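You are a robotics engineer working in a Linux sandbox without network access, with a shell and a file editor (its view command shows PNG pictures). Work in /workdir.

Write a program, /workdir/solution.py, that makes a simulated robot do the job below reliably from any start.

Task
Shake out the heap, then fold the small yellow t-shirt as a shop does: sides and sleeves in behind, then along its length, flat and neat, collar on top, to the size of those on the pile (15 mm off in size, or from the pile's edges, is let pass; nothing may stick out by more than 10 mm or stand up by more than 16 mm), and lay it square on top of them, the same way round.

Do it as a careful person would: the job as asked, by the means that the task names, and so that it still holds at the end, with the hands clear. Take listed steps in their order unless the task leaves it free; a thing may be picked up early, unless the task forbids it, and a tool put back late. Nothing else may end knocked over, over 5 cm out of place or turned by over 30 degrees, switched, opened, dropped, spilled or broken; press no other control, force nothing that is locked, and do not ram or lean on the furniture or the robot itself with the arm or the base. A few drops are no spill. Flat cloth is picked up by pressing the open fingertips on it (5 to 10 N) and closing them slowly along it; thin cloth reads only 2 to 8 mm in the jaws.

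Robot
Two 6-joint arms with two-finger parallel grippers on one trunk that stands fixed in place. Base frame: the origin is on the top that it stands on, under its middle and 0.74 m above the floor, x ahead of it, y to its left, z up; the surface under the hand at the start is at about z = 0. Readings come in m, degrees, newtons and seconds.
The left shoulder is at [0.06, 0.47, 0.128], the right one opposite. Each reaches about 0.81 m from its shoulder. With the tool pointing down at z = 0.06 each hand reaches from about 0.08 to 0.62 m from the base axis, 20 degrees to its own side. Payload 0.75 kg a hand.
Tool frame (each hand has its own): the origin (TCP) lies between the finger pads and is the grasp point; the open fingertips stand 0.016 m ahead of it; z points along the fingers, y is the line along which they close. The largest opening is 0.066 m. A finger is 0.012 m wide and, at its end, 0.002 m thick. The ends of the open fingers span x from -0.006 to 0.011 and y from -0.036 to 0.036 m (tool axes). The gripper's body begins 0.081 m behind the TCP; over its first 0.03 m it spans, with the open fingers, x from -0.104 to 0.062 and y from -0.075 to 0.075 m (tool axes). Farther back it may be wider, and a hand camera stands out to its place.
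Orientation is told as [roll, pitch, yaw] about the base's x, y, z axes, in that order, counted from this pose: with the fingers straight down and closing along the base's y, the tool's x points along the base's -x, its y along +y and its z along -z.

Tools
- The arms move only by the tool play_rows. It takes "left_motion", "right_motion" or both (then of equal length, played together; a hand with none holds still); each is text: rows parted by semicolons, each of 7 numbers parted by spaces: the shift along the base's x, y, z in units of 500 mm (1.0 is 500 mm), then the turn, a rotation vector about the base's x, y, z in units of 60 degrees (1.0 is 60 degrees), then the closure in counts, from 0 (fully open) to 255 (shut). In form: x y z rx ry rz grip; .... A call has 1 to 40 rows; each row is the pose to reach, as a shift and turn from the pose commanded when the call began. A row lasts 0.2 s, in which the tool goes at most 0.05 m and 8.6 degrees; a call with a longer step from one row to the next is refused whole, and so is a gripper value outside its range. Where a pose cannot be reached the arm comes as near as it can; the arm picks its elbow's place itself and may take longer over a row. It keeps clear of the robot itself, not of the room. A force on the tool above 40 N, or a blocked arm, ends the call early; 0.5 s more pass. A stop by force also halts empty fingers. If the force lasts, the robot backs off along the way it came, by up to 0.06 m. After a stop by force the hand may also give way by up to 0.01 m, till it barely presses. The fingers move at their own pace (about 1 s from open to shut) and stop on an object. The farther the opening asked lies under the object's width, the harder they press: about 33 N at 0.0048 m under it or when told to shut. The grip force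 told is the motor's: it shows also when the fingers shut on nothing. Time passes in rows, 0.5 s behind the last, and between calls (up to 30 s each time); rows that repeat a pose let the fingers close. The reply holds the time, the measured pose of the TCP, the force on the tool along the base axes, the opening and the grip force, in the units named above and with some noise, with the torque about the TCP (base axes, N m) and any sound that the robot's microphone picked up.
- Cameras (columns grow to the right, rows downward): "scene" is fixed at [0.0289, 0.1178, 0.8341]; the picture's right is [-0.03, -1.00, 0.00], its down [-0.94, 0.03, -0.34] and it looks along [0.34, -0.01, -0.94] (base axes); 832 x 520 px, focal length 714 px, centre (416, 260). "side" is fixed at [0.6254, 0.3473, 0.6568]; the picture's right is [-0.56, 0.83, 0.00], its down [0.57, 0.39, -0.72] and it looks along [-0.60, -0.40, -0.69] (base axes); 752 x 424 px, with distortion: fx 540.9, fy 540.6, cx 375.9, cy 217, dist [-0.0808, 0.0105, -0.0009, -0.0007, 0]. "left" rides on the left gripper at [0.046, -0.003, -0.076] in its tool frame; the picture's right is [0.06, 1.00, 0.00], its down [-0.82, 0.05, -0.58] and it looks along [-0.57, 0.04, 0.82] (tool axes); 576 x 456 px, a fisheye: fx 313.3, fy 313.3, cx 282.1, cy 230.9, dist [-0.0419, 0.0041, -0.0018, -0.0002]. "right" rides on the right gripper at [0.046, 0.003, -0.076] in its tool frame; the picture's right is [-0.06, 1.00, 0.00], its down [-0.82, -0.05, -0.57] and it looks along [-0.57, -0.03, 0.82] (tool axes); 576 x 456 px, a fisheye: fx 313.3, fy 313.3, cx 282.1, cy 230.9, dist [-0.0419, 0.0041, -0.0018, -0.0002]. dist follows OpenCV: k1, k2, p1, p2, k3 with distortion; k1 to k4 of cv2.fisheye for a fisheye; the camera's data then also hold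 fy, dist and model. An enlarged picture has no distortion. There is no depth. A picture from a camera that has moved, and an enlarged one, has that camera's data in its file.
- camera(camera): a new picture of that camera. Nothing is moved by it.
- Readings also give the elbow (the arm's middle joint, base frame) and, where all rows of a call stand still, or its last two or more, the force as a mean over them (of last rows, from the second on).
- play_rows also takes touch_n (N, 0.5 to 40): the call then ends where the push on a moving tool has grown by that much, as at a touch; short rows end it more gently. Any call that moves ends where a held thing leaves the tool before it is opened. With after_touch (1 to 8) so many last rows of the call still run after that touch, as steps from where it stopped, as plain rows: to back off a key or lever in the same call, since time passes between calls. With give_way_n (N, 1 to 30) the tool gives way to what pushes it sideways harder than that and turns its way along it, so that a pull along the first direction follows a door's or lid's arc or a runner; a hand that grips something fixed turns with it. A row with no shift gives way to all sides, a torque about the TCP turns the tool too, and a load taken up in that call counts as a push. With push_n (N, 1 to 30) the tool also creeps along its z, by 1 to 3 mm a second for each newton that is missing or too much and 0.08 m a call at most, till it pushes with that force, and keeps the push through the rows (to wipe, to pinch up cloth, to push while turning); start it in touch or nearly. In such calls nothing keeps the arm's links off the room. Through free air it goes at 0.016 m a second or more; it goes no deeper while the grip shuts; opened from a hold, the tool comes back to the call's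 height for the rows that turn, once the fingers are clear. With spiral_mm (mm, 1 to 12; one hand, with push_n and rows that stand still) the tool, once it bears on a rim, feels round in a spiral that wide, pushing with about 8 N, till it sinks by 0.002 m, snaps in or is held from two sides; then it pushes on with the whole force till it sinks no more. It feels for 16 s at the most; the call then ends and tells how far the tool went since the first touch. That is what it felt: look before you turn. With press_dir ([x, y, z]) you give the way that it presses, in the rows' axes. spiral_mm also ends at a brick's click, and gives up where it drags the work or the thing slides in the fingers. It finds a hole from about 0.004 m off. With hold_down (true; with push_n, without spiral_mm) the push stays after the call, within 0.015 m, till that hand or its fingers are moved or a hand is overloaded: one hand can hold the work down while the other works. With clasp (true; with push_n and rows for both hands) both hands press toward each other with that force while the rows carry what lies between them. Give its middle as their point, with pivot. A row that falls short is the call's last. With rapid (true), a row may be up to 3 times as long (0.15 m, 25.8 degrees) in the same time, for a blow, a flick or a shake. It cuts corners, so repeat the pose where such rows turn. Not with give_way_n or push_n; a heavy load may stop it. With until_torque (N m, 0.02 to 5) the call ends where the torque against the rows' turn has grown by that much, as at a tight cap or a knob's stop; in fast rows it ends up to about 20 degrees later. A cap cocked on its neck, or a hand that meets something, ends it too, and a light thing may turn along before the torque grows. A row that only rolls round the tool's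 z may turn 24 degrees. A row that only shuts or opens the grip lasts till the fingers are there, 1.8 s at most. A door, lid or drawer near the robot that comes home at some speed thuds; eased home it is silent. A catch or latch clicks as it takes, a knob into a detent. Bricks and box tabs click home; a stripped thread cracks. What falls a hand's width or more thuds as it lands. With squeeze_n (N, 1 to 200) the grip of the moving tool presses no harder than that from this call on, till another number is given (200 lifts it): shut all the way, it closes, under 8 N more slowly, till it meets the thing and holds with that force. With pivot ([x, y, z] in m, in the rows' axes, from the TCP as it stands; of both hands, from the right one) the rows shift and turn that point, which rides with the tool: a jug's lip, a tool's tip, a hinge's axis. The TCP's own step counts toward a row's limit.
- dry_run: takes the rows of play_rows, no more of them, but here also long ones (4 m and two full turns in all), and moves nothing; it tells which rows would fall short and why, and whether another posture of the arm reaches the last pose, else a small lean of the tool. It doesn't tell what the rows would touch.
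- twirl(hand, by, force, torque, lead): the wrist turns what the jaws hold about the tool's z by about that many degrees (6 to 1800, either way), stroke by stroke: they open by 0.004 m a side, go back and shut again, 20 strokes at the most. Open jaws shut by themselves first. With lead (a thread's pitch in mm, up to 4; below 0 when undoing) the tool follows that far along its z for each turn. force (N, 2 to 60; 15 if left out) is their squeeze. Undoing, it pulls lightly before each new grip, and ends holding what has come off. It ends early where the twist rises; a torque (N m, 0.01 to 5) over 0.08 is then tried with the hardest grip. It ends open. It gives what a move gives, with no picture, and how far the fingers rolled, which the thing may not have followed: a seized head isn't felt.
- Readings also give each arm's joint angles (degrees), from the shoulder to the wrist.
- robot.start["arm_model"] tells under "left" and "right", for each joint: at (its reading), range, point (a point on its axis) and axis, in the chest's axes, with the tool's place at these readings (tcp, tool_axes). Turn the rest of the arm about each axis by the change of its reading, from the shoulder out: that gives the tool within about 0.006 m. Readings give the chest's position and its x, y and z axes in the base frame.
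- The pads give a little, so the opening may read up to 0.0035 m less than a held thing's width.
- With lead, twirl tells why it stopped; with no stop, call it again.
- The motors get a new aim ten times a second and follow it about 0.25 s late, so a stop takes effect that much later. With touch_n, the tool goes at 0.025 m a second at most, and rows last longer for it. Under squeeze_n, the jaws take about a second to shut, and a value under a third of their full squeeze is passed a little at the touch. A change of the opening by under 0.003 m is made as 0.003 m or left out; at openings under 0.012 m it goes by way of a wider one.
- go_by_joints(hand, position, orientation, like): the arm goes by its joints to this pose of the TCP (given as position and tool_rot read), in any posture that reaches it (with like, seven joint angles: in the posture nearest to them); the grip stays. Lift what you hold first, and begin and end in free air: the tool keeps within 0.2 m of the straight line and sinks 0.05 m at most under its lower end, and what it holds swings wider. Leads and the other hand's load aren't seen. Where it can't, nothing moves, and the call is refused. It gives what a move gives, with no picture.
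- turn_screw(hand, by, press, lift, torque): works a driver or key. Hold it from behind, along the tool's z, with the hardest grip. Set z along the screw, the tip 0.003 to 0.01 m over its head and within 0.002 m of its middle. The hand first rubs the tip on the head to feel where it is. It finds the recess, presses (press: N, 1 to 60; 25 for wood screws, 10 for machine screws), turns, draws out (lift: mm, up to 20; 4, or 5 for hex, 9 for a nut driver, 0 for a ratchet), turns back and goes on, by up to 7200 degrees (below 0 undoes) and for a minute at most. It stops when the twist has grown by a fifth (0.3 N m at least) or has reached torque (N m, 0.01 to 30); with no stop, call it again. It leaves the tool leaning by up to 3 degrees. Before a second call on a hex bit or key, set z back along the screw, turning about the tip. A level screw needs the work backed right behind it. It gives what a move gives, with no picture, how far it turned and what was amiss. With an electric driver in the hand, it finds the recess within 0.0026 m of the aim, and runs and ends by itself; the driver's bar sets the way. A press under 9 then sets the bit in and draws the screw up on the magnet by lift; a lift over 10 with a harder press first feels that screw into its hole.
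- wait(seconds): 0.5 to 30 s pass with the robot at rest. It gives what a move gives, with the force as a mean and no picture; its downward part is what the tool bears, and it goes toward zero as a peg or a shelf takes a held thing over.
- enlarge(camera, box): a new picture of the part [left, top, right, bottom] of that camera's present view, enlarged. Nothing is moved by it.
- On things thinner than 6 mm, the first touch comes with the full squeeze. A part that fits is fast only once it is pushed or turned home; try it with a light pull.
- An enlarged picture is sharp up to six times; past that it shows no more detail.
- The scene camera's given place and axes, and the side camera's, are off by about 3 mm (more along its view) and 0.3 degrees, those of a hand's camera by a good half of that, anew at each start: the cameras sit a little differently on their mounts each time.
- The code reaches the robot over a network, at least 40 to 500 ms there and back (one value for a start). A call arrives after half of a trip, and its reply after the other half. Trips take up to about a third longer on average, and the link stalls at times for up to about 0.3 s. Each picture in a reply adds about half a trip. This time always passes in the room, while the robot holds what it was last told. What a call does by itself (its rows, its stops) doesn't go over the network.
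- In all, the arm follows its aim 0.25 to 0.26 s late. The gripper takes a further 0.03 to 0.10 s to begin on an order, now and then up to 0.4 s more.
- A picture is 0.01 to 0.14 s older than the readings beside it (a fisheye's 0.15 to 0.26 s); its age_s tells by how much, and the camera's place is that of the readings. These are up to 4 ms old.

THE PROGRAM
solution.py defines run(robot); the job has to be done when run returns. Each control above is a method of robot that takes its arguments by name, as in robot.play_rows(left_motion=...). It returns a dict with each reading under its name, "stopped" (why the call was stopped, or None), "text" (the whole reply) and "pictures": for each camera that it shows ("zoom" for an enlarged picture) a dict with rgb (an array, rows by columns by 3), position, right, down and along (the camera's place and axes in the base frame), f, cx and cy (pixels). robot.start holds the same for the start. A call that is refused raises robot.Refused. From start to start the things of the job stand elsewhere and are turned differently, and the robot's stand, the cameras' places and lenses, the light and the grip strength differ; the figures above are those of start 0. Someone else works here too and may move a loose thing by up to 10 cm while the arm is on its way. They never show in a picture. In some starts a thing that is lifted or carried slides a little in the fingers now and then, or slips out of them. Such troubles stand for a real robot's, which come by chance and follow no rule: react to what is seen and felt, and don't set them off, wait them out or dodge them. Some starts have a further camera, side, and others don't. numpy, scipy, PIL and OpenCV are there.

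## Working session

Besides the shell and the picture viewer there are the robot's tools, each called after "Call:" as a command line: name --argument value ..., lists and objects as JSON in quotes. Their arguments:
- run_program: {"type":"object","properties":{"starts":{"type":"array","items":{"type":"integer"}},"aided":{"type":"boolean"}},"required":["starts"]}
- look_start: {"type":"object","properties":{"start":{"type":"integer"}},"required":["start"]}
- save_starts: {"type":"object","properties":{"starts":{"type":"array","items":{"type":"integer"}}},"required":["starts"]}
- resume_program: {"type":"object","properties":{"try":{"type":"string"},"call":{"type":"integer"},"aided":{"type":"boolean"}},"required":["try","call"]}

Start 0 reads:
time_s: 0.0
left_position: [0.2783, 0.2179, 0.2963]
left_tool_rot: [0.6, 0.6, 0.0]
left_ft_force: [0.8, -0.1, 0.5]
left_wrist_torque: [0.02, -0.04, 0.01]
left_grip_width: 0.066
left_finger_force: 0.1
left_joint angles: [49.1, -3.0, 0.0, 80.4, 0.1, 103.5, 49.0]
left_elbow: [0.089, 0.4369, 0.4309]
right_position: [0.2883, -0.0173, 0.2254]
right_tool_rot: [-1.0, 0.5, 0.2]
right_ft_force: [-0.1, -0.3, 1.5]
right_wrist_torque: [0.02, -0.01, 0.02]
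right_grip_width: 0.066
right_finger_force: 0.0
right_joint angles: [63.2, 35.9, 0.0, 36.8, 0.1, 108.4, 63.0]
right_elbow: [0.161, -0.2699, 0.3359]
chest position: [-0.0, -0.0002, 0.1279]
chest axes: [[1.0, 0.0004, 0.0], [-0.0004, 1.0, 0.0], [0.0, 0.0, 1.0]]
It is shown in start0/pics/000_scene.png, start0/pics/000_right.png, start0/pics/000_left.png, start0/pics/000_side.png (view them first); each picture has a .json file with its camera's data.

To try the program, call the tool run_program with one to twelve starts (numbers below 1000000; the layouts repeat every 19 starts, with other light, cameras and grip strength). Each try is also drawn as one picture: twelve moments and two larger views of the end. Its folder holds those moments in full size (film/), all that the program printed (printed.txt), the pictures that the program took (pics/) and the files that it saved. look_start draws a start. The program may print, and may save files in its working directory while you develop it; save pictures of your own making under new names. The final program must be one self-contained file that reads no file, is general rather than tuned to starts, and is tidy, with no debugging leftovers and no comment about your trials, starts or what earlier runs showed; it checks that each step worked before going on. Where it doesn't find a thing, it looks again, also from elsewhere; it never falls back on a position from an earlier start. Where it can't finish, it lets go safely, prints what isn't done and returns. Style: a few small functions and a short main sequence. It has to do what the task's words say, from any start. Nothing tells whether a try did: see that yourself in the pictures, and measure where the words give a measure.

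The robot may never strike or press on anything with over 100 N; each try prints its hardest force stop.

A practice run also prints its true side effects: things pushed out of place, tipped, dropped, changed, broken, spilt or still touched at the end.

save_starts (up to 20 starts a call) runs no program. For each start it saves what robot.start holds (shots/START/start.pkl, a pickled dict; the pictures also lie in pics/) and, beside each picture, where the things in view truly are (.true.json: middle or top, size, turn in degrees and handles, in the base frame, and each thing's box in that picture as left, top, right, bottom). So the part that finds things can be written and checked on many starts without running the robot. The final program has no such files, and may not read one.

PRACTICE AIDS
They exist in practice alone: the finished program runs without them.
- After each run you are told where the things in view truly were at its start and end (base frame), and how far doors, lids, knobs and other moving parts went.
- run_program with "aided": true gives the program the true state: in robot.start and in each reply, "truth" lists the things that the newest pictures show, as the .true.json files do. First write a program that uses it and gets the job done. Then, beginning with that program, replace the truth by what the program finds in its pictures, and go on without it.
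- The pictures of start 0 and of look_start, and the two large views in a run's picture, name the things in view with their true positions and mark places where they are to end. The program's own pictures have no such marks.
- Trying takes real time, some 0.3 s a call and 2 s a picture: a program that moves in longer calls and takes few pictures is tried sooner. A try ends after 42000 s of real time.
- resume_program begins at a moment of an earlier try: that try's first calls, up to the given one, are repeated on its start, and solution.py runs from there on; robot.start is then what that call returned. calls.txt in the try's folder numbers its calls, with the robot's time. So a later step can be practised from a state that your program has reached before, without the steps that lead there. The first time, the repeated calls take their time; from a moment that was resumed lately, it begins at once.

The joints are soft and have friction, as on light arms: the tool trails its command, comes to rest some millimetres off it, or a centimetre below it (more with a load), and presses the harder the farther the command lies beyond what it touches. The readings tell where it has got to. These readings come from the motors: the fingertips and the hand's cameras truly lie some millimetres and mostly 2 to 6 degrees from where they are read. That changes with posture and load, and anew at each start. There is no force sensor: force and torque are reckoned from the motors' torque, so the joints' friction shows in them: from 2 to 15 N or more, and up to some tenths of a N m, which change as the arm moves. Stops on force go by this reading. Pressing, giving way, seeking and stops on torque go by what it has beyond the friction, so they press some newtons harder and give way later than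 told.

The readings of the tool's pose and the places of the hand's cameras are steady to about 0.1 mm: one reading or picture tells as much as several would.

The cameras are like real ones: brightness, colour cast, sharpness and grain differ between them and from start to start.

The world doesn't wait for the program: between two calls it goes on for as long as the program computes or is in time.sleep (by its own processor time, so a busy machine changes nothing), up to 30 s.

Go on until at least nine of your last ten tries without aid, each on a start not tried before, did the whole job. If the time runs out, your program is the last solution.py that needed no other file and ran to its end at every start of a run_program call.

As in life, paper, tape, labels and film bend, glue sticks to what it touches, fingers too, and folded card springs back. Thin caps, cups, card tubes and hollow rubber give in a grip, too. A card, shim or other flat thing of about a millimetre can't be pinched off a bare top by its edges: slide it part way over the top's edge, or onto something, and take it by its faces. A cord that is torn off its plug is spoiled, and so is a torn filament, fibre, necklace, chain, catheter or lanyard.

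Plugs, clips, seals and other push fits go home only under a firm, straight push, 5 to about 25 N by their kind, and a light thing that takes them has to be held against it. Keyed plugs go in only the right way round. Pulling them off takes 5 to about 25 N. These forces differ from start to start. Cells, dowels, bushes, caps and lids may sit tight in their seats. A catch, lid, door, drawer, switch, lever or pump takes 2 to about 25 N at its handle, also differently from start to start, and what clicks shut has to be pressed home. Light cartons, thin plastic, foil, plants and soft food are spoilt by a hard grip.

```bash
cd /workdir; ls -laR . | head -50; cat start0/pics/*.json; nproc; python3 -c "import cv2, scipy, numpy; print(cv2.__version__, scipy.__version__, numpy.__version__)"
```

```text
.:
total 16
drwxr-xr-x  4 agent agent 4096 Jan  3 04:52 .
drwxr-xr-x 22 root  root  4096 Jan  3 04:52 ..
drwxr-xr-x  2 agent agent 4096 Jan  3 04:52 pics
drwxr-xr-x  3 agent agent 4096 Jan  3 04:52 start0

./pics:
total 8
drwxr-xr-x 2 agent agent 4096 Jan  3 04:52 .
drwxr-xr-x 4 agent agent 4096 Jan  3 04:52 ..

./start0:
total 12
drwxr-xr-x 3 agent agent 4096 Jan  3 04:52 .
drwxr-xr-x 4 agent agent 4096 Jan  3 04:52 ..
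drwxr-xr-x 2 agent agent 4096 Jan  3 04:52 pics

./start0/pics:
total 1784
drwxr-xr-x 2 agent agent   4096 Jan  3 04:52 .
drwxr-xr-x 3 agent agent   4096 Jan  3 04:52 ..
-rw-r--r-- 1 agent agent    274 Jan  1  1970 000_left.json
-rw-r--r-- 1 agent agent 368858 Jan  1  1970 000_left.png
-rw-r--r-- 1 agent agent    279 Jan  1  1970 000_right.json
-rw-r--r-- 1 agent agent 305817 Jan  1  1970 000_right.png
-rw-r--r-- 1 agent agent    199 Jan  1  1970 000_scene.json
-rw-r--r-- 1 agent agent 590987 Jan  1  1970 000_scene.png
-rw-r--r-- 1 agent agent    278 Jan  1  1970 000_side.json
-rw-r--r-- 1 agent agent 527880 Jan  1  1970 000_side.png
{"position": [0.2323, 0.2146, 0.3727], "right": [-0.0603, 0.9981, 0.0116], "down": [0.8217, 0.0429, 0.5684], "along": [0.5668, 0.0438, -0.8227], "f": 313.3, "cx": 282.1, "cy": 230.9, "fy": 313.3, "dist": [-0.0419, 0.0041, -0.0018, -0.0002], "model": "fisheye", "age_s": 0.2}{"position": [0.2429, -0.0132, 0.3019], "right": [0.0563, 0.9983, -0.0165], "down": [0.8212, -0.0368, 0.5694], "along": [0.5679, -0.0456, -0.8219], "f": 313.3, "cx": 282.1, "cy": 230.9, "fy": 313.3, "dist": [-0.0419, 0.0041, -0.0018, -0.0002], "model": "fisheye", "age_s": 0.208}{"position": [0.0289, 0.1178, 0.8341], "right": [-0.0317, -0.9995, 0.0], "down": [-0.9383, 0.0297, -0.3446], "along": [0.3444, -0.0109, -0.9388], "f": 714.3, "cx": 416.0, "cy": 260.0, "age_s": 0.092}{"position": [0.6254, 0.3473, 0.6568], "right": [-0.5586, 0.8294, 0.0], "down": [0.5718, 0.3851, -0.7244], "along": [-0.6008, -0.4047, -0.6894], "f": 540.9, "cx": 375.9, "cy": 217.0, "fy": 540.6, "dist": [-0.0808, 0.0105, -0.0009, -0.0007, 0], "model": "radial", "age_s": 0.064}2
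4.12.0 1.16.1 2.3.5
```

View /workdir/start0/pics/000_scene.png

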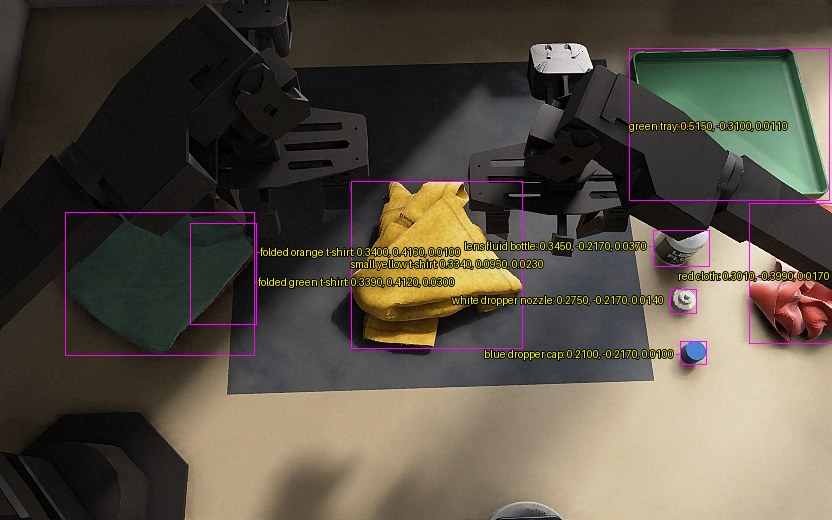

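View /workdir/start0/pics/000_side.png

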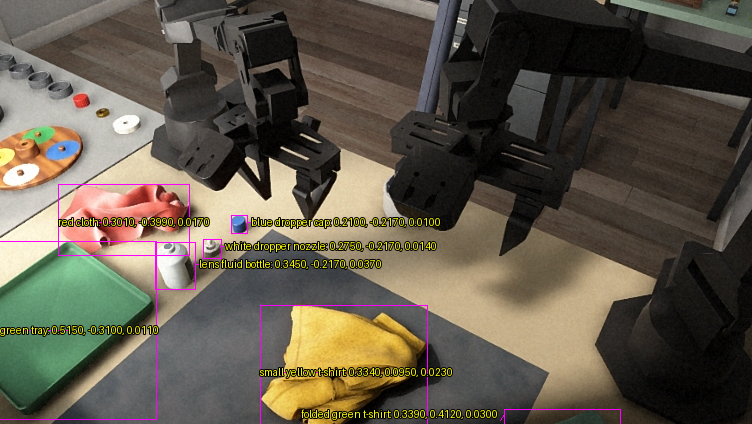

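View /workdir/start0/pics/000_left.png

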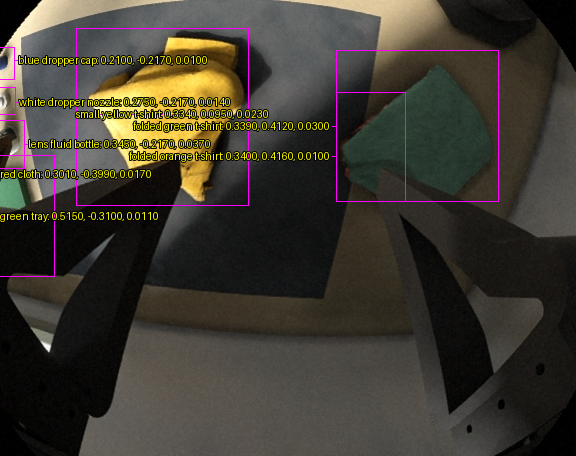

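View /workdir/start0/pics/000_right.png

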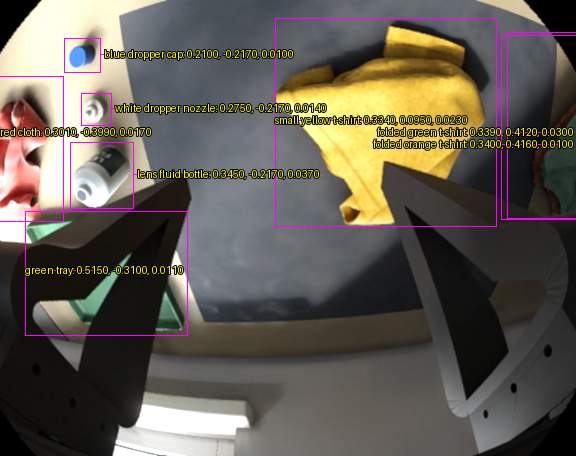

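Call:
save_starts --starts '[0,1,2,3,4,5,6,7,8,9,10,11,12,13,14,15,16,17,18]'

```text
shots/0: start.pkl, pics/000_scene.true.json, pics/000_right.true.json, pics/000_left.true.json, pics/000_side.true.json
shots/1: start.pkl, pics/000_scene.true.json, pics/000_right.true.json, pics/000_left.true.json, pics/000_side.true.json
shots/2: start.pkl, pics/000_scene.true.json, pics/000_right.true.json, pics/000_left.true.json, pics/000_side.true.json
shots/3: start.pkl, pics/000_scene.true.json, pics/000_right.true.json, pics/000_left.true.json, pics/000_side.true.json
shots/4: start.pkl, pics/000_scene.true.json, pics/000_right.true.json, pics/000_left.true.json, pics/000_side.true.json
shots/5: start.pkl, pics/000_scene.true.json, pics/000_right.true.json, pics/000_left.true.json, pics/000_side.true.json
shots/6: start.pkl, pics/000_scene.true.json, pics/000_right.true.json, pics/000_left.true.json, pics/000_side.true.json
shots/7: start.pkl, pics/000_scene.true.json, pics/000_right.true.json, pics/000_left.true.json, pics/000_side.true.json
shots/8: start.pkl, pics/000_scene.true.json, pics/000_right.true.json, pics/000_left.true.json, pics/000_side.true.json
shots/9: start.pkl, pics/000_scene.true.json, pics/000_right.true.json, pics/000_left.true.json, pics/000_side.true.json
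shots/10: start.pkl, pics/000_scene.true.json, pics/000_right.true.json, pics/000_left.true.json, pics/000_side.true.json
shots/11: start.pkl, pics/000_scene.true.json, pics/000_right.true.json, pics/000_left.true.json, pics/000_side.true.json
shots/12: start.pkl, pics/000_scene.true.json, pics/000_right.true.json, pics/000_left.true.json, pics/000_side.true.json
shots/13: start.pkl, pics/000_scene.true.json, pics/000_right.true.json, pics/000_left.true.json, pics/000_side.true.json
shots/14: start.pkl, pics/000_scene.true.json, pics/000_right.true.json, pics/000_left.true.json, pics/000_side.true.json
shots/15: start.pkl, pics/000_scene.true.json, pics/000_right.true.json, pics/000_left.true.json, pics/000_side.true.json
shots/16: start.pkl, pics/000_scene.true.json, pics/000_right.true.json, pics/000_left.true.json, pics/000_side.true.json
shots/17: start.pkl, pics/000_scene.true.json, pics/000_right.true.json, pics/000_left.true.json, pics/000_side.true.json
shots/18: start.pkl, pics/000_scene.true.json, pics/000_right.true.json, pics/000_left.true.json, pics/000_side.true.json
```

```bash
cd /workdir; ls shots/0 shots/0/pics; cat shots/0/pics/000_scene.true.json; echo; python3 -c "
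import pickle
s=pickle.load(open('shots/0/start.pkl','rb'))
for k,v in s.items():
    if k=='pictures':
        for c,p in v.items(): print(c,{a:(b if a!='rgb' else b.shape) for a,b in p.items()})
    else: print(k,repr(v))
"; pip list 2>/dev/null; free -g; which gcc g++ cc clang
```

```text
shots/0:
pics
start.pkl

shots/0/pics:
000_left.json
000_left.png
000_left.true.json
000_right.json
000_right.png
000_right.true.json
000_scene.json
000_scene.png
000_scene.true.json
000_side.json
000_side.png
000_side.true.json
{"time_s": 0.0, "things": [{"name": "small yellow t-shirt", "centre": [0.334, 0.095, 0.023], "corners": [[0.283, -0.011, 0.004], [0.433, 0.041, 0.022], [0.442, 0.134, 0.012], [0.239, 0.17, 0.005]], "top_z": 0.059, "own_corners": [[0.269, 0.032, 0.002], [0.36, 0.019, 0.014], [0.426, 0.051, 0.01], [0.25, 0.163, 0.001]], "lies_open": 0.24, "neck": [0.441, 0.124, 0.013], "box": [351, 181, 522, 348]}, {"name": "lens fluid bottle", "centre": [0.345, -0.217, 0.037], "size": [0.048, 0.048, 0.074], "yaw": -90.0, "tilt": 0, "foot_top_z": [0.0, 0.074], "box": [653, 230, 709, 266]}, {"name": "white dropper nozzle", "centre": [0.275, -0.217, 0.014], "size": [0.027, 0.027, 0.028], "yaw": 90.0, "tilt": 0, "foot_top_z": [0.0, 0.028], "box": [670, 289, 696, 313]}, {"name": "blue dropper cap", "centre": [0.21, -0.217, 0.01], "size": [0.024, 0.024, 0.02], "yaw": 90.0, "tilt": 0, "foot_top_z": [0.0, 0.02], "box": [680, 341, 706, 364]}, {"name": "folded green t-shirt", "centre": [0.339, 0.412, 0.03], "size": [0.18, 0.199, 0.02], "yaw": -125.0, "tilt": 0, "foot_top_z": [0.02, 0.041], "box": [65, 212, 254, 355]}, {"name": "folded orange t-shirt", "centre": [0.34, 0.416, 0.01], "size": [0.18, 0.199, 0.02], "yaw": -128.0, "tilt": 0, "foot_top_z": [-0.002, 0.022], "box": [190, 223, 256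, 324]}, {"name": "green tray", "centre": [0.515, -0.31, 0.011], "size": [0.222, 0.222, 0.022], "yaw": -90.0, "tilt": 0, "foot_top_z": [0.0, 0.022], "box": [629, 48, 829, 200]}, {"name": "red cloth", "centre": [0.301, -0.399, 0.017], "corners": [[0.217, -0.335, 0.01], [0.283, -0.527, 0.001], [0.393, -0.484, 0.006], [0.282, -0.297, 0.008]], "top_z": 0.052, "own_corners": [[0.217, -0.335, 0.01], [0.269, -0.381, 0.001], [0.283, -0.527, 0.001], [0.404, -0.385, 0.001]], "lies_open": 0.29, "box": [749, 203, 832, 343]}]}
stopped None
text 'time_s: 0.0\nleft_position: [0.2783, 0.2179, 0.2963]\nleft_tool_rot: [0.6, 0.6, 0.0]\nleft_ft_force: [0.8, -0.1, 0.5]\nleft_wrist_torque: [0.02, -0.04, 0.01]\nleft_grip_width: 0.066\nleft_finger_force: 0.1\nleft_joint angles: [49.1, -3.0, 0.0, 80.4, 0.1, 103.5, 49.0]\nleft_elbow: [0.089, 0.4369, 0.4309]\nright_position: [0.2883, -0.0173, 0.2254]\nright_tool_rot: [-1.0, 0.5, 0.2]\nright_ft_force: [-0.1, -0.3, 1.5]\nright_wrist_torque: [0.02, -0.01, 0.02]\nright_grip_width: 0.066\nright_finger_force: 0.0\nright_joint angles: [63.2, 35.9, 0.0, 36.8, 0.1, 108.4, 63.0]\nright_elbow: [0.161, -0.2699, 0.3359]\nchest position: [-0.0, -0.0002, 0.1279]\nchest axes: [[1.0, 0.0004, 0.0], [-0.0004, 1.0, 0.0], [0.0, 0.0, 1.0]]'
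time_s 0.0
left_position [0.2783, 0.2179, 0.2963]
left_tool_rot [0.6, 0.6, 0.0]
left_ft_force [0.8, -0.1, 0.5]
left_wrist_torque [0.02, -0.04, 0.01]
left_grip_width 0.066
left_finger_force 0.1
left_joint angles [49.1, -3.0, 0.0, 80.4, 0.1, 103.5, 49.0]
left_elbow [0.089, 0.4369, 0.4309]
right_position [0.2883, -0.0173, 0.2254]
right_tool_rot [-1.0, 0.5, 0.2]
right_ft_force [-0.1, -0.3, 1.5]
right_wrist_torque [0.02, -0.01, 0.02]
right_grip_width 0.066
right_finger_force 0.0
right_joint angles [63.2, 35.9, 0.0, 36.8, 0.1, 108.4, 63.0]
right_elbow [0.161, -0.2699, 0.3359]
chest position [-0.0, -0.0002, 0.1279]
chest axes [[1.0, 0.0004, 0.0], [-0.0004, 1.0, 0.0], [0.0, 0.0, 1.0]]
scene {'position': array([0.0289, 0.1178, 0.8341]), 'right': array([-0.0317, -0.9995,  0.    ]), 'down': array([-0.9383,  0.0297, -0.3446]), 'along': array([ 0.3444, -0.0109, -0.9388]), 'f': 714.3, 'cx': 416.0, 'cy': 260.0, 'age_s': 0.092, 'rgb': (520, 832, 3)}
right {'position': array([ 0.2429, -0.0132,  0.3019]), 'right': array([ 0.0563,  0.9983, -0.0165]), 'down': array([ 0.8212, -0.0368,  0.5694]), 'along': array([ 0.5679, -0.0456, -0.8219]), 'f': 313.3, 'cx': 282.1, 'cy': 230.9, 'fy': 313.3, 'dist': array([-0.0419,  0.0041, -0.0018, -0.0002]), 'model': 'fisheye', 'age_s': 0.208, 'rgb': (456, 576, 3)}
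left {'position': array([0.2323, 0.2146, 0.3727]), 'right': array([-0.0603,  0.9981,  0.0116]), 'down': array([0.8217, 0.0429, 0.5684]), 'along': array([ 0.5668,  0.0438, -0.8227]), 'f': 313.3, 'cx': 282.1, 'cy': 230.9, 'fy': 313.3, 'dist': array([-0.0419,  0.0041, -0.0018, -0.0002]), 'model': 'fisheye', 'age_s': 0.2, 'rgb': (456, 576, 3)}
side {'position': array([0.6254, 0.3473, 0.6568]), 'right': array([-0.5586,  0.8294,  0.    ]), 'down': array([ 0.5718,  0.3851, -0.7244]), 'along': array([-0.6008, -0.4047, -0.6894]), 'f': 540.9, 'cx': 375.9, 'cy': 217.0, 'fy': 540.6, 'dist': array([-0.0808,  0.0105, -0.0009, -0.0007,  0.    ]), 'model': 'radial', 'age_s': 0.064, 'rgb': (424, 752, 3)}
arm_model {'left': {'at': [49.05, -2.98, 0.0, 80.38, 0.06, 103.48, 49.02], 'range': [[-175.0, 175.0], [-104.0, 70.0], [0.0, 0.0], [2.0, 178.0], [-175.0, 175.0], [-105.0, 126.0], [-175.0, 175.0]], 'point': [[0.06, 0.47, -0.048], [0.06, 0.47, 0.0], [0.06, 0.47, 0.0], [0.0888, 0.4369, 0.3027], [0.2167, 0.2894, 0.3463], [0.2806, 0.2157, 0.3682], [0.2795, 0.2169, 0.2634]], 'axis': [[0.0, 0.0, -1.0], [0.7553, 0.6554, 0.0], [0.0, 0.0, 0.0], [0.7553, 0.6554, 0.0], [-0.6396, 0.7371, -0.2181], [0.7555, 0.6552, -0.0011], [0.011, -0.011, 0.9999]], 'slides': [False, False, False, False, False, False, False], 'tcp': [0.2785, 0.2179, 0.1684], 'tool_axes': [[-0.9999, -0.0001, 0.0102], [0.0, 0.9999, 0.011], [-0.0102, 0.011, -0.9999]]}, 'right': {'at': [63.19, 35.94, 0.0, 36.8, 0.08, 108.37, 63.0], 'range': [[-175.0, 175.0], [-104.0, 70.0], [0.0, 0.0], [2.0, 178.0], [-175.0, 175.0], [-105.0, 126.0], [-175.0, 175.0]], 'point': [[0.06, -0.47, -0.048], [0.06, -0.47, 0.0], [0.06, -0.47, 0.0], [0.1612, -0.2698, 0.208], [0.2473, -0.0993, 0.2673], [0.2904, -0.0141, 0.297], [0.2893, -0.0158, 0.1922]], 'axis': [[0.0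, 0.0, 1.0], [-0.8925, 0.451, 0.0], [0.0, 0.0, 0.0], [-0.8925, 0.451, 0.0], [0.4307, 0.8524, 0.2967], [-0.8927, 0.4506, 0.0014], [-0.01, -0.0168, -0.9998]], 'slides': [False, False, False, False, False, False, False], 'tcp': [0.2884, -0.0174, 0.0973], 'tool_axes': [[-1.0, -0.003, 0.0093], [-0.0031, 0.9999, -0.0167], [-0.0092, -0.0168, -0.9998]]}}
               total        used        free      shared  buff/cache   available
Mem:               3           0           3           0           0           3
Swap:              0           0           0which: no gcc in (/usr/local/sbin:/usr/local/bin:/usr/sbin:/usr/bin:/sbin:/bin)
which: no g++ in (/usr/local/sbin:/usr/local/bin:/usr/sbin:/usr/bin:/sbin:/bin)
which: no cc in (/usr/local/sbin:/usr/local/bin:/usr/sbin:/usr/bin:/sbin:/bin)
which: no clang in (/usr/local/sbin:/usr/local/bin:/usr/sbin:/usr/bin:/sbin:/bin)
```

```bash
cd /workdir; mkdir -p dev; python3 -c "
import pickle,cv2,numpy as np,json
ims=[]
for i in range(19):
    s=pickle.load(open(f'shots/{i}/start.pkl','rb'))
    im=s['pictures']['scene']['rgb'][:,:,::-1].copy()
    p=s['pictures']['scene']
    print(i,list(s['pictures']),im.shape,np.round(p['position'],3),np.round(p['along'],2),p['f'], s['left_position'], s['right_position'])
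    t=json.load(open(f'shots/{i}/pics/000_scene.true.json'))
    cv2.putText(im,str(i),(10,30),0,1,(0,255,255),2)
    ims.append(cv2.resize(im,(624,390)))
ims.append(ims[0]*0)
for k in range(2):
    a=ims[k*9:k*9+9] 
    cv2.imwrite(f'dev/m{k}.png',np.vstack([np.hstack(a[r*3:r*3+3]) for r in range(3)]))
"
```

```text
0 ['scene', 'right', 'left', 'side'] (520, 832, 3) [0.029 0.118 0.834] [ 0.34 -0.01 -0.94] 714.3 [0.2783, 0.2179, 0.2963] [0.2883, -0.0173, 0.2254]
1 ['scene', 'right', 'left', 'side'] (520, 832, 3) [0.11  0.12  0.879] [ 0.21  0.01 -0.98] 714.3 [0.3743, 0.2882, 0.2688] [0.3457, -0.0696, 0.2268]
2 ['scene', 'right', 'left', 'side'] (520, 832, 3) [0.131 0.01  0.852] [ 0.22  0.11 -0.97] 714.3 [0.3612, 0.3172, 0.2277] [0.3502, -0.0418, 0.2255]
3 ['scene', 'right', 'left', 'side'] (520, 832, 3) [0.167 0.134 0.877] [ 0.15  0.   -0.99] 714.3 [0.3637, 0.3602, 0.2281] [0.2886, 0.0003, 0.2273]
4 ['scene', 'right', 'left', 'side'] (520, 832, 3) [0.082 0.026 0.839] [ 0.26  0.04 -0.97] 714.3 [0.3467, 0.2326, 0.2273] [0.3459, -0.0665, 0.2252]
5 ['scene', 'right', 'left', 'side'] (520, 832, 3) [ 0.11  -0.052  0.829] [ 0.25  0.2  -0.95] 714.3 [0.3166, 0.2735, 0.3085] [0.3507, -0.0403, 0.2263]
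6 ['scene', 'right', 'left', 'side'] (520, 832, 3) [-0.002  0.19   0.868] [ 0.37 -0.02 -0.93] 714.3 [0.3654, 0.3567, 0.3056] [0.2878, -0.0209, 0.2256]
7 ['scene', 'right', 'left', 'side'] (520, 832, 3) [0.    0.124 0.82 ] [ 0.4  -0.02 -0.91] 714.3 [0.3448, 0.2362, 0.2618] [0.3504, -0.0375, 0.2294]
8 ['scene', 'right', 'left', 'side'] (520, 832, 3) [0.077 0.03  0.839] [ 0.26  0.11 -0.96] 714.3 [0.3148, 0.2754, 0.3013] [0.2871, -0.0338, 0.2709]
9 ['scene', 'right', 'left', 'side'] (520, 832, 3) [-0.008  0.045  0.822] [ 0.42  0.02 -0.91] 714.3 [0.2941, 0.1963, 0.2797] [0.3443, -0.077, 0.2257]
10 ['scene', 'right', 'left', 'side'] (520, 832, 3) [0.013 0.085 0.822] [ 0.38  0.05 -0.92] 714.3 [0.3138, 0.2767, 0.2667] [0.3518, -0.0346, 0.2258]
11 ['scene', 'right', 'left', 'side'] (520, 832, 3) [0.109 0.221 0.849] [ 0.27 -0.16 -0.95] 714.3 [0.2884, 0.3038, 0.3152] [0.2874, -0.0226, 0.2265]
12 ['scene', 'right', 'left', 'side'] (520, 832, 3) [0.003 0.194 0.864] [ 0.37 -0.04 -0.93] 714.3 [0.4074, 0.3631, 0.2276] [0.2845, -0.0464, 0.2507]
13 ['scene', 'right', 'left', 'side'] (520, 832, 3) [0.058 0.131 0.849] [ 0.26  0.04 -0.96] 714.3 [0.3104, 0.3325, 0.2702] [0.2892, -0.0014, 0.2268]
14 ['scene', 'right', 'left', 'side'] (520, 832, 3) [0.108 0.07  0.844] [ 0.19  0.02 -0.98] 714.3 [0.2877, 0.2056, 0.2817] [0.3514, -0.0402, 0.2258]
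15 ['scene', 'right', 'left', 'side'] (520, 832, 3) [0.084 0.114 0.847] [ 0.24  0.04 -0.97] 714.3 [0.2921, 0.3, 0.3183] [0.2879, -0.0177, 0.2255]
16 ['scene', 'right', 'left', 'side'] (520, 832, 3) [0.03  0.16  0.828] [ 0.37 -0.1  -0.92] 714.3 [0.2839, 0.2116, 0.2986] [0.3467, -0.0659, 0.2263]
17 ['scene', 'right', 'left', 'side'] (520, 832, 3) [0.28  0.132 0.858] [-0.12 -0.12 -0.98] 714.3 [0.3177, 0.2724, 0.308] [0.3517, -0.036, 0.2305]
18 ['scene', 'right', 'left', 'side'] (520, 832, 3) [-0.021  0.026  0.81 ] [ 0.43  0.09 -0.9 ] 714.3 [0.343, 0.2383, 0.228] [0.2862, -0.0361, 0.2518]
```

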